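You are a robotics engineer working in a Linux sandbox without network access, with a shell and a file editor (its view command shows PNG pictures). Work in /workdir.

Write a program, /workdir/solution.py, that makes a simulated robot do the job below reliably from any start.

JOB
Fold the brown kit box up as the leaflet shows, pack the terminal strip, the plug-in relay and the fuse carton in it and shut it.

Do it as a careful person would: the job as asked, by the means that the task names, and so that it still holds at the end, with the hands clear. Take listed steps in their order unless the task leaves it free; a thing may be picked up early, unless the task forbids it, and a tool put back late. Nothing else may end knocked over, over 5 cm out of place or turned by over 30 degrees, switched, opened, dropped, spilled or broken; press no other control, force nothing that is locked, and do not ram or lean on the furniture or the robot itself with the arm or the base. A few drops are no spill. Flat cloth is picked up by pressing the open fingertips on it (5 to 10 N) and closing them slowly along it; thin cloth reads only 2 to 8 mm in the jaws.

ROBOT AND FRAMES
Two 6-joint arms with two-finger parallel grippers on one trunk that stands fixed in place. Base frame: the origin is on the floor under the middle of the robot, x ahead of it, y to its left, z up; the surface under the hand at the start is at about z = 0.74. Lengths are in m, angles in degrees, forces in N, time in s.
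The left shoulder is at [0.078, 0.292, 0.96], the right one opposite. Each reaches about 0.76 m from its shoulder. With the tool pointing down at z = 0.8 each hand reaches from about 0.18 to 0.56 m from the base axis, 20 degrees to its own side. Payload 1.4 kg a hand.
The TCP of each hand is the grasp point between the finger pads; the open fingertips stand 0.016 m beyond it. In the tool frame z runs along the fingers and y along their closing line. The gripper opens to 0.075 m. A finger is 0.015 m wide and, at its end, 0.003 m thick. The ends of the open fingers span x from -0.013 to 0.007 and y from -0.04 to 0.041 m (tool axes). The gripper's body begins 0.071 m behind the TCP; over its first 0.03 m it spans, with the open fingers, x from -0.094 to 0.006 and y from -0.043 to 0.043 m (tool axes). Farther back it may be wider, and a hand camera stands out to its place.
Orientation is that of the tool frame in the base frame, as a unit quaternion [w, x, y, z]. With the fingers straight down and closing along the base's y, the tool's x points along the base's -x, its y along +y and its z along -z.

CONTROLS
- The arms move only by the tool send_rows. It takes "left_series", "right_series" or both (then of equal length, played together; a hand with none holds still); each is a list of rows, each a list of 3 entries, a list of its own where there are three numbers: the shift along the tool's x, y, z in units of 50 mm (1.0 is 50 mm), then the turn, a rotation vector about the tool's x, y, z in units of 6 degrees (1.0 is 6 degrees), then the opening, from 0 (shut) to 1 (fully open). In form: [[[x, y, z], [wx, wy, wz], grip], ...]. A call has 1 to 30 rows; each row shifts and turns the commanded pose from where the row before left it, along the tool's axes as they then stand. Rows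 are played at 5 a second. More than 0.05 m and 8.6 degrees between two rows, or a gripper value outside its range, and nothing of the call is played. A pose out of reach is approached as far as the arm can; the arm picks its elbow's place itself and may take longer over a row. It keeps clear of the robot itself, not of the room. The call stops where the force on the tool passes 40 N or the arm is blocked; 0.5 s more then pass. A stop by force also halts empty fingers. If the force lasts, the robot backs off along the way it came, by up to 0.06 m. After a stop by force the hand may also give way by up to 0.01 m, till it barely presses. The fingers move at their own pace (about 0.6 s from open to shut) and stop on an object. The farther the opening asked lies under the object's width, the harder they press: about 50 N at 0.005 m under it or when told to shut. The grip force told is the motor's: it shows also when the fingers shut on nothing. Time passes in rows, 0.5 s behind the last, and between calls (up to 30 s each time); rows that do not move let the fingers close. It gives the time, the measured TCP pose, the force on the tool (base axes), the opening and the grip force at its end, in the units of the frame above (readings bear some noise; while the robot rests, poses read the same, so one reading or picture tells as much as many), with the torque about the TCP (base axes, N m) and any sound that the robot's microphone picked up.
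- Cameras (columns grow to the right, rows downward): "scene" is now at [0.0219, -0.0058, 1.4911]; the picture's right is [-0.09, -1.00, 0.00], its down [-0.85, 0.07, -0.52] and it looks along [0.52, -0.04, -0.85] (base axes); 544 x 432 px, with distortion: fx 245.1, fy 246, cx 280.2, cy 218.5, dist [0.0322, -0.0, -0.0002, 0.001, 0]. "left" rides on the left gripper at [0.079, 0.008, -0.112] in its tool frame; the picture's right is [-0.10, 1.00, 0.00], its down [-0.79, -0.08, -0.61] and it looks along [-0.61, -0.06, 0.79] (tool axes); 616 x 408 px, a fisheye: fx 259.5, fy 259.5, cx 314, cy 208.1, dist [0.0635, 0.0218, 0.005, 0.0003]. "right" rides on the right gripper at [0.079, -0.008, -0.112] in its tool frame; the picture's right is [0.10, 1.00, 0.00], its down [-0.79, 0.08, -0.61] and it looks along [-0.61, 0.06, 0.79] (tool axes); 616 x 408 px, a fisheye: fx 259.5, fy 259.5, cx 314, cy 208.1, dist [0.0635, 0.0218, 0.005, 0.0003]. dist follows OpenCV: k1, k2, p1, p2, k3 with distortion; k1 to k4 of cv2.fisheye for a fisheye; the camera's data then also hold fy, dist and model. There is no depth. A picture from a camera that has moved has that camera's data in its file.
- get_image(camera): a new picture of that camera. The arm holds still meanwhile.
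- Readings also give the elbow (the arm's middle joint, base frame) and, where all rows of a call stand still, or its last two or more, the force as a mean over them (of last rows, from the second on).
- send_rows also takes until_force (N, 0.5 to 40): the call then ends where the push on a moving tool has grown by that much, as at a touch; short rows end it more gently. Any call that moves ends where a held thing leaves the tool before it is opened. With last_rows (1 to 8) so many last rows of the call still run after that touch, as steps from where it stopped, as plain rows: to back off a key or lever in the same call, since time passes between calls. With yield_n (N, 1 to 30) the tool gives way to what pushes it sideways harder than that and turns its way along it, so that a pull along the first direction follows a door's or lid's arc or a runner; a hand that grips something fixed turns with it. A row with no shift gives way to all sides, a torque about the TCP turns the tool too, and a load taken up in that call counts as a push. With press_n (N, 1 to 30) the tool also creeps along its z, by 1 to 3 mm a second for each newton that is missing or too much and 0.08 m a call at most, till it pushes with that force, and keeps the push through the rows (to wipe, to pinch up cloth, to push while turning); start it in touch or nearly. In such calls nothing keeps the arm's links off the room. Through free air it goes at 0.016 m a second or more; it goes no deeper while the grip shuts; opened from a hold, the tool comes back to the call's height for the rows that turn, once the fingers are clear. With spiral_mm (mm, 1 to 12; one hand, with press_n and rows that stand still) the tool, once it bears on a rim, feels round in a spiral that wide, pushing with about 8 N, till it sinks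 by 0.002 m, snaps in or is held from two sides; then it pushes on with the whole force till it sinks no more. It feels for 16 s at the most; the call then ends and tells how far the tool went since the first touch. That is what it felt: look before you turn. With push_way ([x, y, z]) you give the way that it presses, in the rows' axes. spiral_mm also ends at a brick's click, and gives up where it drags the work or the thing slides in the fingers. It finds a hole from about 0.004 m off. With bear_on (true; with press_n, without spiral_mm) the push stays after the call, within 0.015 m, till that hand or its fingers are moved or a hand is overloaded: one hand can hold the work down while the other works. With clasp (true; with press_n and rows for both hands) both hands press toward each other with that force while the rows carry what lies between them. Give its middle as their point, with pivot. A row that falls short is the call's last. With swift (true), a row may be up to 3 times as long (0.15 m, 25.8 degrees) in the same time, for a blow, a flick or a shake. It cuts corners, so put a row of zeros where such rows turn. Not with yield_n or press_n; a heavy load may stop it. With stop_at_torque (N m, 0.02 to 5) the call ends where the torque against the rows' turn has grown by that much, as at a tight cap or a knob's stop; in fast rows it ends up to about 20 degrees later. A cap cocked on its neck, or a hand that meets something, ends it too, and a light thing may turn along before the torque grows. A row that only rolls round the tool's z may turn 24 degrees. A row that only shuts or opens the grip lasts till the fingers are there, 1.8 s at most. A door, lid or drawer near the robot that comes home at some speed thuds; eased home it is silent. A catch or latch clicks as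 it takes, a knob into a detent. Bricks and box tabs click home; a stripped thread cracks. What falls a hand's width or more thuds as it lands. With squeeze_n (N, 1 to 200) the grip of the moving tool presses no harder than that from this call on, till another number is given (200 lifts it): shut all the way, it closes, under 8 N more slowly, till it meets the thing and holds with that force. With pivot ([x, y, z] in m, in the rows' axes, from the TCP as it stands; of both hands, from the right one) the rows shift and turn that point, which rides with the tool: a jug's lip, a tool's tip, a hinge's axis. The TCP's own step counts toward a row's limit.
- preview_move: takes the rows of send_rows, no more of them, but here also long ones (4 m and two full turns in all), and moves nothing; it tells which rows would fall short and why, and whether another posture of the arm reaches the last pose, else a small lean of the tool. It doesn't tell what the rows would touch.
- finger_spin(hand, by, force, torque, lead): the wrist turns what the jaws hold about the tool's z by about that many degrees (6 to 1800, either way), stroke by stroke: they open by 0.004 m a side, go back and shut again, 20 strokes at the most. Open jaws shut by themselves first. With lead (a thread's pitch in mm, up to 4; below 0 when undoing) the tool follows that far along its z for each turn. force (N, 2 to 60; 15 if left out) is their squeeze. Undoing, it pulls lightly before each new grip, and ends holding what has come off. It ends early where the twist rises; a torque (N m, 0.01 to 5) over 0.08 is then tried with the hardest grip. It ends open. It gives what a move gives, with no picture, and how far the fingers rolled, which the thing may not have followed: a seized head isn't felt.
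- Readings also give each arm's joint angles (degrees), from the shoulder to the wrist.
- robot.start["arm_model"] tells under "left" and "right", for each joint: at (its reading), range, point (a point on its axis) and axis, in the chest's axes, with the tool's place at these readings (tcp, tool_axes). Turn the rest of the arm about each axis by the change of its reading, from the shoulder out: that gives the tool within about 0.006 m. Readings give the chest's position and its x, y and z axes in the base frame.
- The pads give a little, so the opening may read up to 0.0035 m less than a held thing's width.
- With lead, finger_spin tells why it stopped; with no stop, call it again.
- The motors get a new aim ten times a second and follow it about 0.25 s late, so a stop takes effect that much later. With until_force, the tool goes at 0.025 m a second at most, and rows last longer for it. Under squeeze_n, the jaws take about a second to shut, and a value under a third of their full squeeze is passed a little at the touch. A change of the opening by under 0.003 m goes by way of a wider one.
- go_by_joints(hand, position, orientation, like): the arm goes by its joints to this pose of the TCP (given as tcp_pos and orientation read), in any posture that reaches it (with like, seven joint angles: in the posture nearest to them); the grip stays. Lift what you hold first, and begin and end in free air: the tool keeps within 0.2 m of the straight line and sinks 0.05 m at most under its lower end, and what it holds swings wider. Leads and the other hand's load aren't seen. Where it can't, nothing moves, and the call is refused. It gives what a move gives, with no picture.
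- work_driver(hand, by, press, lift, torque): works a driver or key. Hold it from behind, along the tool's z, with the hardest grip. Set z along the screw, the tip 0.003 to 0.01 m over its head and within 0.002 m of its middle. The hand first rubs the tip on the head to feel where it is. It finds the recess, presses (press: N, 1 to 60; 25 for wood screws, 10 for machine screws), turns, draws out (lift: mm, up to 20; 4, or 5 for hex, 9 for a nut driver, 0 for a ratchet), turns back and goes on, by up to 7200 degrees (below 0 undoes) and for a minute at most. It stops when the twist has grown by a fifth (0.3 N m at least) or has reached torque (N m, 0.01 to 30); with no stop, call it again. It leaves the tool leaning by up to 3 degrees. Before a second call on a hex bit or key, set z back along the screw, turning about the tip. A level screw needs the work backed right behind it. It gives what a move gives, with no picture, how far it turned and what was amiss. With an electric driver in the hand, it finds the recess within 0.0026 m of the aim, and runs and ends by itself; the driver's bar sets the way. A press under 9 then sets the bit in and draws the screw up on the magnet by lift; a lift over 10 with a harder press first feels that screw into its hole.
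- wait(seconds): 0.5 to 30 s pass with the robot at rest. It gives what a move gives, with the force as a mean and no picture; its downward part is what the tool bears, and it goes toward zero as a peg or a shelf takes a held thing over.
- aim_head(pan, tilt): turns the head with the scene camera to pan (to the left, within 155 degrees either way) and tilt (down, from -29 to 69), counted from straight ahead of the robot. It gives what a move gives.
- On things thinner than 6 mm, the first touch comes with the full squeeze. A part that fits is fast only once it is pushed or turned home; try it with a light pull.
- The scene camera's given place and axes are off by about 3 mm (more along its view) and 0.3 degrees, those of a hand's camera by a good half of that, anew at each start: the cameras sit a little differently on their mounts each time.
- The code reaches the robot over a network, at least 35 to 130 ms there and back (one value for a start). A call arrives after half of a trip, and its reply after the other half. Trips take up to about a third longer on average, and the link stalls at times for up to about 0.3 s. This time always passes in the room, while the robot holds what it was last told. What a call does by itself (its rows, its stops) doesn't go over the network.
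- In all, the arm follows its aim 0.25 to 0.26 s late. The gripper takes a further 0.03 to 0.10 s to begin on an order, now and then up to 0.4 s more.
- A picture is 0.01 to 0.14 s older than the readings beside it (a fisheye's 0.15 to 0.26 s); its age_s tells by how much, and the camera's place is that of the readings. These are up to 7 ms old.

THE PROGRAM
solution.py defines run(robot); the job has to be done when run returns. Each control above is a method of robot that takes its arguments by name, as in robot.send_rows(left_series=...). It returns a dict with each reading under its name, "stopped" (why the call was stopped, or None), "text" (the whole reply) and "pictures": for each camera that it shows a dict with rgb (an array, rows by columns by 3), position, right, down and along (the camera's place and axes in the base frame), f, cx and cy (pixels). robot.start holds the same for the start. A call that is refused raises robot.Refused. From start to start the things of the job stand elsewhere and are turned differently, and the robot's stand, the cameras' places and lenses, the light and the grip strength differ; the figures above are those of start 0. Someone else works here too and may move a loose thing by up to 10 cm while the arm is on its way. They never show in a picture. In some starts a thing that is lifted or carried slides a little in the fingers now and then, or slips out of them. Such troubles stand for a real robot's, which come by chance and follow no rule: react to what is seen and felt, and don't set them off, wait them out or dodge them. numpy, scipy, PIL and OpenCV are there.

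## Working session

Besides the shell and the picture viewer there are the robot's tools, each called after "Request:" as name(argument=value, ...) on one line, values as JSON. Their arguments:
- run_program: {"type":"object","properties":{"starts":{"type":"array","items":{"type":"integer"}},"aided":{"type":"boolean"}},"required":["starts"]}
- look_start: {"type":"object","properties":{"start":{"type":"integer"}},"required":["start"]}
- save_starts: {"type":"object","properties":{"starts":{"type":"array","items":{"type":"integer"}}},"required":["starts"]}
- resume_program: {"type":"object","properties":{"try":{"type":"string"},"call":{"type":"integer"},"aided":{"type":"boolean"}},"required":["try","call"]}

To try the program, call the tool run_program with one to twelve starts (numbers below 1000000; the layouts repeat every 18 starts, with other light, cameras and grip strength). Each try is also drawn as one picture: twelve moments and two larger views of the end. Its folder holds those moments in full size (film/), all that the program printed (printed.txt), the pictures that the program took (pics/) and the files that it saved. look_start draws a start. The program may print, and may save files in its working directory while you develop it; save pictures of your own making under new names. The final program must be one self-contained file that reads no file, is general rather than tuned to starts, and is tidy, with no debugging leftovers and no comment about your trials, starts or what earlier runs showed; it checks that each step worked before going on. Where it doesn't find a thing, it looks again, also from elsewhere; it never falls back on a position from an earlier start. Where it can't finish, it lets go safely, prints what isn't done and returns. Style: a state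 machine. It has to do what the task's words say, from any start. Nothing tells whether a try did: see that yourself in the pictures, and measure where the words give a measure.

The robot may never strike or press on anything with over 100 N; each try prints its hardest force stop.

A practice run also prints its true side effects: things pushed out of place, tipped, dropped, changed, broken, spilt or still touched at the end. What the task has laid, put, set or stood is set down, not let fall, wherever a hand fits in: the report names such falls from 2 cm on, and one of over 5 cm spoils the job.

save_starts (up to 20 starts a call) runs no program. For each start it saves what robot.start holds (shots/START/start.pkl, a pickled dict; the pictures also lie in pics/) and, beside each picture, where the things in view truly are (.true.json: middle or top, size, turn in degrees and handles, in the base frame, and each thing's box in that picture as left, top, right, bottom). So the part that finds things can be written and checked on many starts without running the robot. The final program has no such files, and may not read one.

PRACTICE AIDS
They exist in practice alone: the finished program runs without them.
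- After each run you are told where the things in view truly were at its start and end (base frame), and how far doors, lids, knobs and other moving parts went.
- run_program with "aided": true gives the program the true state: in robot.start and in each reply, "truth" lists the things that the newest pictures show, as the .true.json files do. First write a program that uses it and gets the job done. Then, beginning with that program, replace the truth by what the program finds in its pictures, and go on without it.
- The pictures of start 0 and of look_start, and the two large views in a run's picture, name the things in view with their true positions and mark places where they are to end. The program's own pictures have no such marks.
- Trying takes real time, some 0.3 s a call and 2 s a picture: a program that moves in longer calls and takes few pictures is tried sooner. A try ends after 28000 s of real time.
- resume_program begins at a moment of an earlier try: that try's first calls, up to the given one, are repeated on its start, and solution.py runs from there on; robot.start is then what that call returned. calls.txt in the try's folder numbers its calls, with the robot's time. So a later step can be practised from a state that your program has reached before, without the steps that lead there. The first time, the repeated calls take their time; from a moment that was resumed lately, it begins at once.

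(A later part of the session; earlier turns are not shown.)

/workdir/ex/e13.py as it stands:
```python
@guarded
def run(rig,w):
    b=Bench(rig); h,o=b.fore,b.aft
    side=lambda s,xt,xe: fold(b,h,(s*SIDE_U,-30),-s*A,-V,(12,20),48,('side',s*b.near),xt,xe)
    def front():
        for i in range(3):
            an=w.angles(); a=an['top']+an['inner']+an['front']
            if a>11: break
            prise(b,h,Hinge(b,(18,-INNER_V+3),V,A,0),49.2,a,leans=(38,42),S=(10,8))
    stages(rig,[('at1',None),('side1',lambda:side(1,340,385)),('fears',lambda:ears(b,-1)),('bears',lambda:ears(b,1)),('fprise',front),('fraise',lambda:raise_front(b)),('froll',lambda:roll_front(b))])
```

```bash
cd /workdir; ls; wc -l src/*.py ex/lib2.py ex/e13.py; cat mk.sh; cat src/geom.py src/model.py
```

```text
ex
mk.sh
pics
runs
shots
solution.py
src
start0
w
   67 src/bench.py
   47 src/camera.py
  164 src/dev.py
   81 src/geom.py
   63 src/kin.py
  105 src/model.py
  143 src/rig.py
   84 src/track0.py
  117 src/world.py
  110 ex/lib2.py
   10 ex/e13.py
  991 total
#!/bin/bash
# ./mk.sh ex/x.py [RUN CHECKPOINT]
cd /workdir; cat src/geom.py src/kin.py src/model.py src/camera.py src/track0.py src/world.py src/rig.py src/bench.py src/dev.py $1 > solution.py
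if [ -n "$2" ]; then python3 - "$2" "$3" <<'P'
import sys,glob,pickle,base64,zlib,os
d=sorted(glob.glob('runs/'+sys.argv[1]+'*'))[-1];c=pickle.load(open(d+'/checks.pkl','rb'))[sys.argv[2]]
open('solution.py','a').write('\nRESUME=%r\nRESUME_AT=%r\n'%(base64.b64encode(zlib.compress(pickle.dumps(c))).decode(),sys.argv[2]))
print('resume',os.path.basename(d),'call',c['n'])
P
fi
python3 -c "import ast;ast.parse(open('solution.py').read())"
import re

import cv2
import numpy as np
from scipy.ndimage import gaussian_filter, map_coordinates
from scipy.spatial.transform import Rotation

# All lengths are in mm and all angles in degrees, unless a name says otherwise.

# ---------------------------------------------------------------- geometry

X, Y, Z = np.eye(3)


def unit(v):
    v = np.asarray(v, float)
    return v / (np.linalg.norm(v, axis=-1, keepdims=True) + 1e-12)


def turn(axis, angle):
    """Rotation matrix for a turn about an axis."""
    x, y, z = unit(axis)
    k = np.array([[0, -z, y], [z, 0, -x], [-y, x, 0]])
    a = np.radians(angle)
    return np.eye(3) + np.sin(a) * k + (1 - np.cos(a)) * k @ k


def from_rotvec(v):
    return turn(v, np.linalg.norm(v))


def rotvec(R):
    return Rotation.from_matrix(R).as_rotvec(degrees=True)


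def frame(R=np.eye(3), p=(0, 0, 0)):
    T = np.eye(4)
    T[:3, :3], T[:3, 3] = R, p
    return T


def inverse(T):
    return frame(T[:3, :3].T, -T[:3, :3].T @ T[:3, 3])


def about(point, axis, angle):
    """Rigid turn about the line through a point."""
    R = turn(axis, angle)
    return frame(R, point - R @ point)


def apply(T, points):
    return np.asarray(points, float) @ T[:3, :3].T + T[:3, 3]


def shifted(T, d):
    return frame(T[:3, :3], T[:3, 3] + d)


def blend(A, B, s):
    R = A[:3, :3] @ from_rotvec(s * rotvec(A[:3, :3].T @ B[:3, :3]))
    return frame(R, (1 - s) * A[:3, 3] + s * B[:3, 3])


def cosd(a):
    return np.cos(np.radians(a))


def sind(a):
    return np.sin(np.radians(a))


def wrap(a, period=360):
    return (a + period / 2) % period - period / 2


def read_pose(reply, hand):
    w, x, y, z = reply[hand + "_orientation"]
    return frame(Rotation.from_quat([x, y, z, w]).as_matrix(), 1000 * np.array(reply[hand + "_tcp_pos"]))


# ---------------------------------------------------------------- the blank

# Box frame: origin under the middle of the floor panel, u across, v toward the lid, z up.
CARD = 2.8
SIDE_U, WALL_V, EAR_V, WING_U = 91.4, 81.5, 78.2, 87.0
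TOP_V, INNER_V, LID_V, FLAP_V = 129.6, 136.3, 129.7, 282.7
SIDE_EDGE, WING_EDGE, INNER_EDGE, FLAP_EDGE = 139.5, 127.1, 182.5, 321.6


def mirrored(half):
    return half + [(-u, v) for u, v in half[::-1]]


def blank_panels():
    """name: (parent, hinge point, hinge axis, outline) in the flat blank."""
    panels = {
        "floor": (None, None, None, mirrored([(SIDE_U, -WALL_V), (SIDE_U, -EAR_V), (SIDE_U, EAR_V), (SIDE_U, WALL_V)])),
        "front": ("floor", (0, -WALL_V), -X, mirrored([(92.8, -TOP_V), (92.8, -86), (SIDE_U, -WALL_V)])),
        "top": ("front", (0, -TOP_V), -X, mirrored([(88.7, -INNER_V), (88.7, -TOP_V)])),
        "inner": ("top", (0, -INNER_V), -X, mirrored([(33.5, -INNER_EDGE), (35.5, -185.4), (67.5, -185.4), (69.5, -INNER_EDGE),
                                                      (85.8, -INNER_EDGE), (88.7, -INNER_V)])),
        "back": ("floor", (0, WALL_V), X, mirrored([(SIDE_U, WALL_V), (SIDE_U, LID_V)])),
        "lid": ("back", (0, LID_V), X, mirrored([(WING_U, LID_V), (WING_U, 135), (WING_U, 276), (WING_U, FLAP_V)])),
        "flap": ("lid", (0, FLAP_V), X, mirrored([(82.3, FLAP_V), (70.8, FLAP_EDGE)])),
    }
    for s in (1, -1):
        parts = {
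            "side": ("floor", (SIDE_U, 0), -s * Y, [(SIDE_U, -EAR_V), (SIDE_EDGE, -EAR_V), (SIDE_EDGE, EAR_V), (SIDE_U, EAR_V)]),
            "front ear": (("side", s), (0, -EAR_V), -X, [(94.8, -138.2), (127.4, -138.2), (137.7, -118.2), (137.7, -EAR_V), (94.8, -EAR_V)]),
            "back ear": (("side", s), (0, EAR_V), X, [(94.8, EAR_V), (137.7, EAR_V), (137.7, 113.2), (127.4, 133.2), (94.8, 133.2)]),
            "wing": ("lid", (WING_U, 0), -s * Y, [(WING_U, 135), (95, 137.3), (104.3, 143.3), (115.5, 157.3), (WING_EDGE, 179),
                                                  (WING_EDGE, 260), (WING_U, 276)]),
        }
        for name, (parent, (u, v), axis, outline) in parts.items():
            panels[name, s] = (parent, (s * u, v), axis, [(s * a, b) for a, b in outline[::s]])
    return panels


PANELS = blank_panels()
CREASES = [name for name in PANELS if name != "floor"]
SLOTS = [[(s * u, v) for u, v in [(33, -77.4), (33, -72.8), (69, -72.8), (69, -77.4)][::s]] for s in (1, -1)]


def carries(crease, name):
    return name is not None and (name == crease or carries(crease, PANELS[name][0]))


CARRIES = {crease: np.array([carries(crease, name) for name in PANELS]) for crease in CREASES}


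def panel_frames(angles):
    """For each panel, the map from the flat blank to the box frame."""
    frames = {"floor": np.eye(4)}
    for name in CREASES:
        parent, (u, v), axis, _ = PANELS[name]
        frames[name] = frames[parent] @ about(np.array([u, v, CARD / 2]), axis, angles.get(name, 0.0))
    return frames


def edge_samples(spacing=5.0):
    """Points along all panel edges: panel index, place in the flat blank, direction along the edge."""
    index, places, tangents = [], [], []
    for i, name in enumerate(PANELS):
        for outline in [PANELS[name][3]] + (SLOTS if name == "floor" else []):
            for a, b in zip(np.array(outline, float), np.roll(outline, -1, 0)):
                length = np.linalg.norm(b - a)
                count = int(round((length - 3) / spacing)) if length > 7 else 0
                for k in range(count):
                    index.append(i)
                    places.append([*(a + unit(b - a) * (1.5 + (length - 3) * (k + 0.5) / count)), 0])
                    tangents.append([*unit(b - a), 0])
    return np.array(index), np.array(places), np.array(tangents)


EDGE_PANEL, EDGE_PLACE, EDGE_ALONG = edge_samples()


def inside(outline, points):
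    """Which of the points lie within a polygon."""
    a = np.array(outline, float)
    b = np.roll(a, -1, 0)
    x, y = points[:, :1], points[:, 1:2]
    spans = (a[:, 1] > y) != (b[:, 1] > y)
    cross = a[:, 0] + (y - a[:, 1]) * (b[:, 0] - a[:, 0]) / (b[:, 1] - a[:, 1] + 1e-12)
    return (spans & (x < cross)).sum(1) % 2 == 1


def cast(frames, eye, points):
    """For rays from the eye through points: the first panel hit (-1: none), how far (1: at the point), on which face."""
    hit, depth, face = np.full(len(points), -1), np.full(len(points), np.inf), np.zeros(len(points))
    for i, name in enumerate(PANELS):
        back = inverse(frames[name])
        e, d = apply(back, eye), (points - eye) @ back[:3, :3].T
        for height in (0.0, CARD):
            t = (height - e[2]) / np.where(abs(d[:, 2]) < 1e-9, 1e-9, d[:, 2])
            k = np.flatnonzero((t > 0) & (t < depth))
            at = e + t[k, None] * d[k]
            on = inside(PANELS[name][3], at)
            if name == "floor":
                on &= ~(inside(SLOTS[0], at) | inside(SLOTS[1], at))
            k = k[on]
            hit[k], depth[k], face[k] = i, t[k], np.sign(e[2] - CARD / 2)
    return hit, depth, face
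```

```bash
cd /workdir; cat src/rig.py src/bench.py
```

```text
# ---------------------------------------------------------------- moving the arms

STIFFNESS = np.radians([80, 80, 80, 10, 10, 10])  # N m a degree, for each joint
NO_LOAD = np.zeros(6)
MOST_GIVE = 76.0  # a command that leads the tool by much more counts as a blocked arm


class Hindered(Exception):
    """An arm could not follow its path."""


def load_at(force, tip=(0, 0, FINGER_REACH)):
    """A force (N, base axes) that the hand exerts at a point of the tool."""
    return np.r_[force, tip]


def row_count(start, end):
    step = inverse(start) @ end
    return int(1 + max(np.linalg.norm(step[:3, 3]) / 49, np.linalg.norm(rotvec(step[:3, :3])) / 8.5))


def rows_between(start, end, gap, count):
    steps = [inverse(blend(start, end, i / count)) @ blend(start, end, (i + 1) / count) for i in range(count)]
    return [[(step[:3, 3] / 50).tolist(), (rotvec(step[:3, :3]) / 6).tolist(), float(gap / FULL_GAP)] for step in steps]


class Arm:
    """What has been asked of one arm."""

    def __init__(self, pose):
        self.command, self.aim, self.gap, self.load = pose, pose, FULL_GAP, NO_LOAD
        self.jaws, self.way = FULL_GAP, np.zeros(6)
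        self.drag = np.array([0.35, 0.65, 0.5, 0.5, 0.45, 0.42]) * [[1], [1]]


class Rig:
    """The robot, driven in true poses of the base frame, with the joints' give and friction allowed for."""

    def __init__(self, robot):
        self.robot, self.reply = robot, robot.start
        self.world = World(robot.start)
        self.arms = {hand: Arm(read_pose(robot.start, hand)) for hand in HANDS}

    def tool(self, hand):
        return self.world.tool(hand, self.reply)

    def gap(self, hand):
        return 1000 * self.reply[hand + "_finger_gap"]

    def joints(self, hand):
        return self.world.chains[hand].solve(read_pose(self.reply, hand))[0]

    def joints_for(self, hand, pose):
        """The joint readings at which the tool truly has this pose."""
        return self.world.chains[hand].solve(pose)[0] - self.world.x[OFFSET[hand]] - self.world.x[PLAY[hand]]

    def by_joints(self, hand, pose):
        arm, reading = self.arms[hand], self.world.chains[hand].links(self.joints_for(hand, pose))[2]
        x, y, z, w = Rotation.from_matrix(reading[:3, :3]).as_quat()
        self.reply = self.robot.go_by_joints(hand=hand, position=(reading[:3, 3] / 1000).tolist(), orientation=[w, x, y, z])
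        arm.command, arm.aim, arm.load = reading, pose, NO_LOAD

    def commands(self, hand, path):
        """The commanded poses and openings that take a hand along a list of (pose, gap, load)."""
        arm, chain = self.arms[hand], self.world.chains[hand]
        commands, last = [], self.joints(hand)
        for pose, gap, load in path:
            q = self.joints_for(hand, pose)
            moves = abs(q - last) > 0.08
            arm.way, last = np.where(moves, np.sign(q - last), arm.way), np.where(moves, q, last)
            points, axes, tool = chain.links(q)
            give = np.cross(axes, apply(tool, load[3:]) - points) @ load[:3] / 1000 / STIFFNESS
            give /= max(1, np.linalg.norm(chain.links(q + give)[2][:3, 3] - tool[:3, 3]) / MOST_GIVE)
            arm.jaws = gap if abs(gap - arm.jaws) > 3.2 or gap in (0, FULL_GAP) else arm.jaws
            commands.append((chain.links(q + give + np.where(arm.way > 0, arm.drag[0], -arm.drag[1]))[2], arm.jaws))
        arm.aim, arm.gap, arm.load = path[-1]
        return commands

    def play(self, paths, rest=0, carrying=False, **options):
        """Move hands along their paths together. Card that shifts in the jaws ends a call, which is then taken up again."""
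        commands = {hand: self.commands(hand, path) for hand, path in paths.items()}
        count, done = max(map(len, commands.values())) + rest, 0
        while done < count:
            series, reached = {hand + "_series": [] for hand in paths}, []
            while done < count and len(reached) < 26:
                goals = {hand: commands[hand][min(done, len(commands[hand]) - 1)] for hand in paths}
                parts = max(row_count(self.arms[hand].command, goals[hand][0]) for hand in paths)
                for hand, (pose, gap) in goals.items():
                    series[hand + "_series"] += rows_between(self.arms[hand].command, pose, gap, parts)
                    self.arms[hand].command = pose
                done += 1
                reached += [done] * parts
            self.reply = self.robot.send_rows(**series, **options)
            stop = self.reply["stopped"]
            if stop or "out of reach" in self.reply["text"]:
                for hand in paths:
                    self.arms[hand].command = read_pose(self.reply, hand)
                row = re.search(r"row (\d+).*held thing left", stop or "")
                if carrying or not row:
                    for hand in paths:
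                        self.arms[hand].aim, self.arms[hand].load = self.tool(hand), NO_LOAD
                    raise Hindered(stop or "a pose is out of reach")
                done = min(reached[min(int(row[1]), len(reached)) - 1], count - 1)

    def line(self, hand, poses, gap=None, load=None, pace=25.0):
        """A path from the hand's present aim through poses, at `pace` mm a row; the load changes evenly on the way."""
        arm = self.arms[hand]
        gap, load = arm.gap if gap is None else gap, arm.load if load is None else load
        path, last = [], arm.aim
        for pose in poses:
            far = np.linalg.norm(pose[:3, 3] - last[:3, 3]) / pace
            turned = np.linalg.norm(rotvec(last[:3, :3].T @ pose[:3, :3])) / min(7.0, 1.5 + pace / 3)
            count = int(np.ceil(max(far, turned, np.linalg.norm(load[:3] - arm.load[:3]) / 6 / len(poses), 0.5)))
            path += [blend(last, pose, (i + 1) / count) for i in range(count)]
            last = pose
        before = arm.load if arm.load[:3].any() else np.r_[0, 0, 0, load[3:]]
        after = load if load[:3].any() else np.r_[0, 0, 0, before[3:]]
        return [(pose, gap, before + (after - before) * (i + 1) / len(path)) for i, pose in enumerate(path)]

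    def move(self, hand, *poses, gap=None, load=None, pace=25.0, rest=0, **options):
        self.play({hand: self.line(hand, poses or [self.arms[hand].aim], gap, load, pace)}, rest, **options)

    def miss(self, hand):
        """How far the fingertips are from their aim."""
        return apply(self.arms[hand].aim, FINGER_REACH * Z) - apply(self.tool(hand), FINGER_REACH * Z)

    def settle(self, hand, within=1.2, tries=4):
        """In free air, work off what friction leaves between the tool and its aim, and learn that friction."""
        arm = self.arms[hand]
        for _ in range(tries):
            short = (self.joints_for(hand, arm.aim) - self.joints(hand)) * arm.way
            if np.linalg.norm(self.miss(hand)) < within:
                break
            arm.drag = np.clip(arm.drag + 0.5 * short * [arm.way > 0, arm.way < 0], 0.1, 1.6)
            self.move(hand, rest=1)

    def look(self, camera, **options):
        if camera != "scene":
            self.reply = self.robot.wait(seconds=0.5)
        picture = Picture(self.robot.get_image(camera=camera)["pictures"][camera])
        return self.world.track(camera, picture, self.reply, **options)


# ---------------------------------------------------------------- poses and paths at the box

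TIP_HALF = np.array([5.0, 3.0])
A, V = np.eye(2)


class Bench:
    """Hand paths in work coordinates: a toward the robot, v toward the lid, z up, from the middle of the box's floor."""

    def __init__(self, rig):
        self.rig, self.world = rig, rig.world
        self.near = 1 if self.world.box()[0, 0] < 0 else -1
        self.fore, self.aft = HANDS[::self.near]
        self.own = {self.fore: -V, self.aft: V}
        self.mirror = np.array([self.near, 1, 1])

    def key(self, tip, lean, camera, gap=0.0, finger=(0, 0), force=(0, 0, 0)):
        """A pose, gap and load. The hand leans by angles toward a and v and has its camera on the given side.
        `tip` is the lowest point of the fingertips' middle, or of the finger on the given side."""
        z = -unit(self.mirror * [*np.tan(np.radians(lean)), 1])
        y = unit(np.cross(z, self.mirror * [*camera, 0]))
        R = np.c_[np.cross(y, z), y, z]
        point = np.array([0, np.sign(y @ (self.mirror * [*finger, 0])) * gap / 2, FINGER_REACH])
        place = self.mirror * tip + Z * (abs(R[2, :2]) @ TIP_HALF) - R @ point
        box = self.world.box()
        return box @ frame(R, place), gap, load_at(box[:3, :3] @ (self.mirror * force), point)

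    def path(self, hand, keys, pace):
        arm = self.rig.arms[hand]
        last, path = (arm.aim, arm.gap, arm.load), []
        for pose, gap, load in keys:
            far = np.linalg.norm(apply(pose, load[3:]) - apply(last[0], load[3:])) / pace
            turned = np.linalg.norm(rotvec(last[0][:3, :3].T @ pose[:3, :3])) / min(7.0, 2 + pace / 2)
            count = int(np.ceil(max(far, turned, np.linalg.norm(load[:3] - last[2][:3]) / 6, 0.5)))
            for s in np.arange(1, count + 1) / count:
                path.append((blend(last[0], pose, s), last[1] + s * (gap - last[1]), last[2] + s * (load - last[2])))
            last = (pose, gap, load)
        return path

    def go(self, hand, *keys, pace=30.0, **options):
        self.rig.play({hand: self.path(hand, keys, pace)}, **options)

    def go_both(self, keys, pace=30.0, **options):
        self.rig.play({hand: self.path(hand, keys[hand], pace) for hand in keys}, **options)


class Hinge:
    """Keys for a hand whose jaws lie across a crease: x runs from the crease inward, and a positive lean is inward.
    The tilt is along the crease, toward the camera's side."""

    def __init__(self, bench, origin, inward, camera, tilt):
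        self.bench, self.origin, self.inward, self.camera, self.tilt = bench, np.array(origin), inward, camera, tilt

    def key(self, side, x, z, lean, gap, push=0.0, lift=0.0):
        along = np.degrees(np.arctan2(sind(self.tilt), cosd(self.tilt) * cosd(lean)))
        return self.bench.key((*(self.origin + x * self.inward), z), lean * self.inward + along * self.camera,
                              self.camera, gap, side * self.inward, (*(push * self.inward), lift))

    def outer(self, *place):
        return self.key(-1, *place)

    def inner(self, *place):
        return self.key(1, *place)


def with_gap(key, gap):
    return key[0], gap, key[2]
```

```bash
cd /workdir; cat ex/lib2.py ex/e13.py src/dev.py
```

```text
def standby(b,h,v=0,gap=75,z=110): return b.key((0,v+b.own[h][1]*150,z),15*b.own[h],b.own[h],gap)
def pin(b,h,p,lean,N=15,side=(0,0),camera=None,gap=0):
    K=lambda z,f=(0,0,0): b.key((*p,z),lean,b.own[h] if camera is None else camera,gap,force=f)
    b.go(h,K(90),K(10)); b.go(h,K(2),K(CARD,(*side,-N)),pace=4); where(b,h,'pin')
    return lambda: b.go(h,K(CARD),K(100))
def prise(b,h,H,L,a0,N=22,leans=(22,30),S=(13,9)):
    rig=b.rig; d=70-L*cosd(a0); top=L*sind(a0); k=int(top>4); lean=leans[k]; P=3
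    b.go(h,H.inner(d,top+28,-4,75)); rig.settle(h); rig.look(h)
    b.go(h,H.inner(d,9,-4,75),pace=8); rig.settle(h)
    b.go(h,H.inner(d,2,-4,75),H.inner(d,CARD,-4.5,75,0,-N),pace=3)
    rig.arms[h].gap=0
    b.go(h,with_gap(H.inner(d,CARD,-3,71,P,-N),0),rest=3,squeeze_n=S[k]); where(b,h,'squeezed'); g=rig.gap(h)
    b.go(h,with_gap(H.inner(d,CARD,lean,g-2,P,-N),0),pace=4); where(b,h,'leant'); snap(rig,h)
    rig.arms[h].gap=rig.gap(h)
    b.go(h,H.inner(d,CARD,lean*.5,75,0,-N),H.inner(d,CARD,0,75),H.inner(d-3,60,-4,75),pace=12); truth_fix(rig,h)
def bite(H,L,a,lean,e,down=2,push=0,at=(0,0)):
    s=min(a-lean,90)
    x=-L*cosd(a)-1.4*sind(a)-e*sind(lean); z=0.4+L*sind(a)-1.4*cosd(a)-e*cosd(lean)
    g=(e*cosd(s)+CARD)/sind(s); k=H.outer(x+at[0],max(z+at[1],0),lean,min(75,g),push,-down)
    return with_gap(k,float(np.clip(g-6,0,75)))
def grab(b,h,H,L,a0,at=(0,0)):
    rig=b.rig; l0=np.clip(a0-33,-20,-4); ez=at[1]+L*sind(a0); e=min(ez/cosd(l0),0.55*L); x0=at[0]-L*cosd(a0)-1.4*sind(a0)-e*sind(l0); z0=max(ez-e*cosd(l0)-1,0)
    g0=min(75,(e*cosd(a0-l0)+CARD)/sind(a0-l0)+18)
    b.go(h,H.outer(x0-8,ez+24,l0,g0)); rig.settle(h); rig.look(h)
    b.go(h,H.outer(x0-8,z0+4,l0,g0),pace=8); rig.settle(h)
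    f=-3*(z0<1)
    b.go(h,H.outer(x0-7,z0,l0,g0,0,f),H.outer(x0,z0,l0,g0-14,0,f),pace=4,squeeze_n=50); where(b,h,f'bite e {e:.1f} lean {l0:.0f}')
    return l0,e
def moved(k,dx): return shifted(k[0],dx*X),k[1],k[2]
def clamp(b,h,H,L,a0,hold,x_top,x_end):
    rig=b.rig; l0,e=grab(b,h,H,L,a0); last=e>17; top=137 if last else min(105,30+4.5*e); x=b.world.x[0]
    d1,d2=(x_top-x,x_end-x) if last else (0,0)
    b.go(h,*[moved(bite(H,L,a,max(l0,a-90),e),d1*np.clip((a-85)/40,0,1)) for a in list(np.arange(a0+5,top,8))+[top]],pace=7); where(b,h,'top'); snap(rig,h)
    rig.robot.wait(seconds=hold if last else 2)
    back=85 if last else 0.7*top
    b.go(h,*[moved(bite(H,L,a,max(l0,a-90),e,1),d1+(d2-d1)*(top-a)/(top-back)) for a in np.linspace(top,back,7)[1:]],pace=9); where(b,h,'back')
    b.world.x[0]+=d2; l1=max(l0,back-90); x1=-L*cosd(back)-(12 if last else 24)
    b.go(h,H.outer(x1,L*sind(back)-e,l1,45),H.outer(x1,L+25,l1,45),pace=12); truth_fix(rig,h)
def fold(b,h,origin,inward,camera,tilts,L,name,x_top,x_end,hold=30):
    for i in range(7):
        a=b.world.angles()[name]
        if a>70: break
        if L*sind(a)<12.5: prise(b,h,Hinge(b,origin,inward,camera,tilts[0]),L,a)
        else: clamp(b,h,Hinge(b,origin,inward,camera,tilts[1]),L,a,hold,x_top,x_end)
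    b.go(h,standby(b,h,0 if h==b.fore else 120))
def ears(b,t,hold=15,top=140):
    h,o=(b.fore,b.aft) if t<0 else (b.aft,b.fore); rig=b.rig
    b.go(h,standby(b,h,t*60,30))
    free=pin(b,o,(0,-t*108),28*b.own[o],18,camera=A)
    for s in (-1,1):
        name=('front ear' if t<0 else 'back ear',s*b.near); side=b.world.angles()['side',s*b.near]; out=38/np.tan(np.radians(side)); r=36 if s<0 else 27; th0=25 if s>0 else 0
        way=lambda th: np.array([-s*sind(th),t*cosd(th)])
        def K(th,gap,z=27,du=0,hand=None):
            p=np.array([s*(SIDE_U+du),t*EAR_V])+r*way(th)
            return b.key((*p,z),(0,0),-s*way(th if hand is None else hand),gap)
        b.go(h,K(0,36,72,out,th0)); rig.settle(h); rig.look(h)
        b.go(h,K(0,36,27,out,th0),pace=15); where(b,h,'astride')
        b.go(h,K(th0,0,27,out/2),rest=2,squeeze_n=50); where(b,h,'shut')
        b.go(h,*[K(th,0) for th in range(th0+15,top,15)],K(top,0),pace=10); where(b,h,'swept'); snap(rig,h); rig.robot.wait(seconds=hold)
        b.go(h,*[K(th,0) for th in (120,100,85)],pace=12); b.go(h,K(85,30),rest=1); b.go(h,K(85,30,75)); truth_fix(rig,h)
    free(); b.go_both({b.fore:[standby(b,b.fore)],b.aft:[standby(b,b.aft,120)]})
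def chain(a,t): return np.array([54.8-48.1*cosd(a)-6.7*cosd(a+t),48.1*sind(a)+6.7*sind(a+t)])
def brace(b,o,p,lean,N,camera=A):
    K=lambda z,f=(0,0,0): b.key((*p,z),lean*b.own[o],camera,0,force=f)
    b.go(o,K(90),K(10)); b.go(o,K(2),K(CARD,(0,0,-N)),pace=4); pose=b.rig.arms[o].aim
    def bias(f): b.go(o,(pose,0,K(CARD,(0,f,-N))[2]))
    return bias,lambda: b.go(o,(pose,0,K(0)[2]),(shifted(pose,95*Z),0,K(0)[2]))
def raise_front(b,hold=30):
    h,o=b.fore,b.aft; rig=b.rig; an=b.world.angles(); L=46.2; u=14
    bias,free=brace(b,o,(20,60),38,19)
    at=chain(an['front'],an['top']); p0=an['front']+an['top']+an['inner']; H=Hinge(b,(u,-INNER_V),V,A,0)
    l0,e=grab(b,h,H,L,p0,at)
    keys=[]
    for a,p,f,dn in ((2,p0+8,0,1),(6,p0+18,0,1),(14,45,.5,0),(24,58,1,0),(38,70,1.8,0),(54,82,2.8,0),(68,92,3.6,0),(80,102,4.2,0),(91,113,4.8,1)):
        keys.append(bite(H,L,p,max(l0,p-90),e,dn,f,chain(a,(p-a)*.7)))
    for i,j,f in ((0,4,2),(4,7,3),(7,9,4)): bias(-f); b.go(h,*keys[i:j],pace=7); where(b,h,'front'); snap(rig,h)
    rig.robot.wait(seconds=hold); snap(rig,h); bias(-3)
    back=[bite(H,L,p,max(l0,p-90),e,0,f,chain(a,(p-a)*.7)) for a,p,f in ((80,97,4),(68,85,2),(55,72,0))]
    b.go(h,*back,pace=9); k=back[-1]; b.go(h,with_gap(k,40),rest=1); b.go(h,(shifted(k[0],40*Z),40,NO_LOAD)); free(); truth_fix(rig,h)
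def roll_front(b):
    h,o=b.fore,b.aft; rig=b.rig; an=b.world.angles(); u=12
    bias,free=brace(b,o,(20,60),38,19); H=Hinge(b,(u,-WALL_V),V,A,0)
    def K(a,p,lean,f,dn,off=0,r=33):
        x,z=chain(a,min((p-a)*.65,100))+[-54.8,1.4]+r*np.array([-cosd(p),sind(p)])-(1.4+off)*np.array([sind(p),cosd(p)])
        return H.inner(x,z,lean,50 if p<165 else (x+1.4+35*cosd(a))/cosd(lean),f,-dn)
    a0=an['front']; p0=a0+an['top']+an['inner']
    k=K(a0,p0,-40,0,0,18); b.go(h,(shifted(k[0],40*Z-30*b.world.box()[:3,1]),50,k[2]),k); rig.settle(h); rig.look(h); bias(-2)
    for keys in ([K(a0,p0,-40,0,0,3),K(a0+8,p0+12,-40,.6,0),K(70,100,-40,1.2,0),K(78,120,-40,1.6,1)],
                 [K(81,145,-40,1.6,2.5),K(82,165,-36,1.3,4.5),K(83,180,-26,1,6)],
                 [K(84,195,-14,.5,8),K(85,210,-5,0,8)],[K(87,225,0,0,8),K(89,240,0,0,6)],
                 [K(90,255,0,0,4),with_gap(K(90,270,0,0,2),0)]):
        b.go(h,*keys,pace=6,rest=1); where(b,h,'roll'); snap(rig,h)
    rig.robot.wait(seconds=2); snap(rig,h)
    b.go(h,H.inner(20,16,0,36),rest=2); snap(rig,h); b.go(h,H.inner(20,90,0,36)); free(); truth_fix(rig,h)
def stages(rig,items,stop=None):
    names=[n for n,f in items]; at=globals().get('RESUME_AT')
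    for n,f in items[names.index(at)+1 if at in names else 0:]:
        f(); checkpoint(rig,n)
        if n==stop: break
def shift(b,x,y,yaw=180,vs=(-105,206),N=6):
    rig=b.rig; w=b.world; goal=frame(turn(Z,yaw),(x,y,740))
    def G(B,z,f=0):
        out={}
        for h,v in zip((b.fore,b.aft),vs):
            k=b.key((0,v,z),10*b.own[h],unit(b.own[h]+.7*A)); way=unit(apply(goal,[0,v,0])-apply(w.box(),[0,v,0]))
            out[h]=[(B@inverse(w.box())@k[0],0,load_at(f*(.5*way-Z)))]
        return out
    B=w.box(); b.go_both(G(B,90)); b.go_both(G(B,10)); b.go_both({h:G(B,2)[h]+G(blend(B,goal,.03),CARD,N)[h] for h in HANDS},pace=4)
    b.go_both(G(goal,CARD,N),pace=8); b.go_both({h:G(goal,CARD)[h]+G(goal,90)[h] for h in HANDS})
    w.reset(BOX,[x,y,yaw],[6,6,3]); b.go_both({b.fore:[standby(b,b.fore)],b.aft:[standby(b,b.aft,120)]}); truth_fix(rig,b.fore)
@guarded
def run(rig,w):
    b=Bench(rig); h,o=b.fore,b.aft
    side=lambda s,xt,xe: fold(b,h,(s*SIDE_U,-30),-s*A,-V,(12,20),48,('side',s*b.near),xt,xe)
    def front():
        for i in range(3):
            an=w.angles(); a=an['top']+an['inner']+an['front']
            if a>11: break
            prise(b,h,Hinge(b,(18,-INNER_V+3),V,A,0),49.2,a,leans=(38,42),S=(10,8))
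    stages(rig,[('at1',None),('side1',lambda:side(1,340,385)),('fears',lambda:ears(b,-1)),('bears',lambda:ears(b,1)),('fprise',front),('fraise',lambda:raise_front(b)),('froll',lambda:roll_front(b))])
# ---- development helpers (not part of the final program)
import pickle, time
np.set_printoptions(suppress=True, linewidth=200, precision=1)
DOWN = np.diag([-1., 1, -1])
TN = {"front": "front wall", "top": "wall top", "inner": "inner wall", "back": "back wall", "lid": "lid", "flap": "lid flap"}
for s_, w_ in ((1, "right"), (-1, "left")):
    TN.update({("side", s_): w_ + " side", ("front ear", s_): w_ + " front ear", ("back ear", s_): w_ + " back ear", ("wing", s_): w_ + " lid wing"})
SH = {n: (n if isinstance(n, str) else ''.join(w[0] for w in n[0].split()) + ('+' if n[1] > 0 else '-')) for n in TN}


class Spy:
    def __init__(self, robot):
        self.r, self.start, self.Refused, self.n, self.truth, self.log = robot, robot.start, robot.Refused, 0, robot.start.get("truth"), []

    def __getattr__(self, name):
        def call(**k):
            out = getattr(self.r, name)(**k)
            self.n += 1
            if out.get("truth"): self.truth = out["truth"]
            if out.get("stopped"): print("   !! call", self.n, "stopped", out["stopped"])
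            for key in out:
                if "out of reach" in key or "sound" in key or "heard" in key: print("   !! call", self.n, key, out[key])
            return out
        return call


def true_state(rig):
    T = {t["name"]: t for t in rig.robot.truth or []}
    return T.get("brown kit box"), {n: T["brown kit box " + m]["now"] for n, m in TN.items() if "brown kit box " + m in T}


def tell(rig, label=""):
    b, a = true_state(rig)
    print(f"#{rig.robot.n} {label} truth", b and (b["centre"], b["yaw"], b["tilt"]), {SH[n]: v for n, v in a.items() if abs(v) > 0.6})


def show(rig, hand, label=""):
    T = inverse(rig.world.box()) @ rig.tool(hand)
    print(f"#{rig.robot.n} {label} {hand} tcp(box)", T[:3, 3], "miss", rig.world.box()[:3, :3].T @ rig.miss(hand), "F", rig.world.box()[:3, :3].T @ rig.reply[hand + "_force"],
          "gap", round(rig.reply[hand + "_finger_gap"] * 1000, 1), "q", np.round(np.array(rig.reply[hand + "_joint angles"])[JOINTS]).astype(int))


def snap(rig, cam, label=""):
    rig.robot.get_image(camera=cam); tell(rig, label + " " + cam)


def seed_truth(rig):
    b, a = true_state(rig)
    rig.world.reset(BOX, [b["centre"][0] * 1000, b["centre"][1] * 1000, b["yaw"]], [1, 1, 1])
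    for n, v in a.items(): rig.world.expect(n, v)


def tip_pose(B, p, R, tip=(0, 0, FINGER_REACH)):
    return B @ frame(R, np.array(p, float) - R @ np.array(tip, float))


_out = open("log.txt", "w") if "QUIET" not in globals() else None
_print = print
LOG = []


def print(*a, **k):
    _print(*a, **k, file=_out or None); _out and _out.flush()


_play = Rig.play


def _logged(self, paths, *a, **k):
    _play(self, paths, *a, **k)
    for h in paths:
        LOG.append((h, self.arms[h].command.copy(), {k: v for k, v in self.reply.items() if k.startswith(h)}))
    if _out: pickle.dump(LOG, open("moves.pkl", "wb"))


Rig.play = _logged




CHECKS = {}


def checkpoint(rig, name):
    state = {k: v for k, v in rig.__dict__.items() if k not in ("robot", "reply", "world")}
    state["arms"] = {h: a.__dict__ for h, a in rig.arms.items()}
    CHECKS[name] = pickle.loads(pickle.dumps(dict(n=rig.robot.n, rig=state, world={k: v for k, v in rig.world.__dict__.items() if k != "chains"}, truth=rig.robot.truth,
                                                  start={k: v for k, v in rig.robot.start.items() if k != "pictures"},
                                                  cams={h: {k: (v if k != "rgb" else np.zeros((9, 9, 3), np.uint8)) for k, v in rig.robot.start["pictures"][h].items()} for h in HANDS})))
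    pickle.dump(CHECKS, open("checks.pkl", "wb")); print(f"== checkpoint {name} at call {rig.robot.n}")


def begin(robot, cls=None):
    spy = Spy(robot); cls = cls or Rig
    if "RESUME" not in globals(): return cls(spy)
    import base64, zlib
    c = pickle.loads(zlib.decompress(base64.b64decode(RESUME)))
    spy.start = dict(c["start"], pictures=c["cams"]); spy.n = c["n"]; spy.truth = robot.start.get("truth") or c["truth"]
    rig = cls(spy); [rig.arms[h].__dict__.update(a) for h, a in c["rig"].pop("arms").items()]; rig.__dict__.update(c["rig"]); rig.world.__dict__.update(c["world"])
    rig.reply = robot.start if "left_tcp_pos" in robot.start else spy.wait(seconds=0.5)
    return rig
def fold_pose(hinge,inward,along,x,z,lean,tilt=0,tip=0):
    """hinge point, inward dir, along = direction in which the hand leans by tilt (camera side). lean>0: hand leans inward. tip: offset of the reference fingertip toward inward"""
    zt=-(np.array(inward)*sind(lean)+Z*cosd(lean)); xt=np.array(along,float)
    zt,xt=zt*cosd(tilt)-xt*sind(tilt),xt*cosd(tilt)+zt*sind(tilt)
    R=np.c_[xt,np.cross(zt,xt),zt]; n=np.array(inward)*cosd(lean)-Z*sind(lean)
    return frame(R,np.array(hinge)+x*np.array(inward)+z*Z-n*tip-R@[0,0,16])


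def both(rig, goals, pace=25.0, rest=0, **options):
    """goals: {hand: dict(pose, gap, load)}; the hands arrive together"""
    lines = {h: rig.line(h, [g["pose"]], g.get("gap"), g.get("load"), pace) for h, g in goals.items()}
    n = max(map(len, lines.values())); paths = {}
    for h, g in goals.items():
        arm = rig.arms[h]; l0, l1 = arm.load, lines[h][-1][2]
        if not l0[:3].any(): l0 = np.r_[0, 0, 0, l1[3:]]
        paths[h] = [(blend(arm.aim, g["pose"], (i + 1) / n), lines[h][-1][1], l0 + (l1 - l0) * (i + 1) / n) for i in range(n)]
    rig.play(paths, rest, **options)


def truth_fix(rig, h):
    snap(rig, h); b, a = true_state(rig); w = rig.world
    for n, v in a.items(): w.expect(n, v)
    if b: w.reset(BOX, [b["centre"][0] * 1000, b["centre"][1] * 1000, b["yaw"]], [1, 1, 1])
    rig.look(h)


def guarded(fn):
    def run(robot):
        rig = begin(robot, globals().get("RIG"))
        try: fn(rig, rig.world)
        except Exception:
            import traceback; print(traceback.format_exc()[-900:])
    return run


def drag2(rig, goal, N=6):
    w = rig.world
    def G(B, z, F=np.zeros(3), goal=None):
        out = {}
        for h, v, cs in (("left", -105, -Y), ("right", 206, Y)):
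            T = B @ fold_pose((0, v, 0), X, cs, 0, z, 0, 10); T = frame(T[:3, :3] @ turn(Z, 35 * cs[1]), T[:3, 3])
            way = 0 if goal is None else unit(apply(goal, [0, v, 0]) - apply(w.box(), [0, v, 0])) * 0.4 * N
            out[h] = dict(pose=T, gap=0, load=load_at(F + way))
        return out
    B = w.box()
    for h, g in G(B, 70).items(): rig.by_joints(h, g["pose"])
    rig.look("right", reaches=(24, 16, 12, 8, 5, 3, 3)); print(rig.look("left"), w.x[BOX]); B = w.box()
    both(rig, G(B, 12)); both(rig, G(B, 2), pace=4); both(rig, G(B, CARD, -N * Z))
    both(rig, G(blend(B, goal, .1), CARD, -N * Z, goal), pace=8); both(rig, G(goal, CARD, -N * Z, goal), pace=8); both(rig, G(goal, CARD)); both(rig, G(goal, 70))
    w.reset(BOX, [*goal[:2, 3], np.degrees(np.arctan2(goal[1, 0], goal[0, 0]))], [6, 6, 3]); print(rig.look("scene"), w.x[BOX]); tell(rig, "dragged")


def where(b, h, label=""):
    rig = b.rig; B = rig.world.box(); tip = rig.arms[h].load[3:]
    at = apply(inverse(B) @ rig.tool(h), tip) * b.mirror; aim = apply(inverse(B) @ rig.arms[h].aim, tip) * b.mirror
    print(f"#{rig.robot.n} {label} {h} tip", at, "off", at - aim, "gap", round(rig.gap(h), 1), "q", np.round(rig.joints(h)).astype(int))


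def felt(b, h):
    rig = b.rig; arm = rig.arms[h]; ch = rig.world.chains[h]; q = rig.joints(h)
    points, axes, tool = ch.links(q); A = np.cross(axes, apply(tool, arm.load[3:]) - points) / 1000
    t = (ch.solve(arm.command)[0] - q - 0.45 * arm.way * 0) * STIFFNESS; W = 1 / (STIFFNESS * 0.5)
    return rig.world.box()[:3, :3].T @ np.linalg.lstsq(A * W[:, None], t * W, rcond=None)[0] * b.mirror
```

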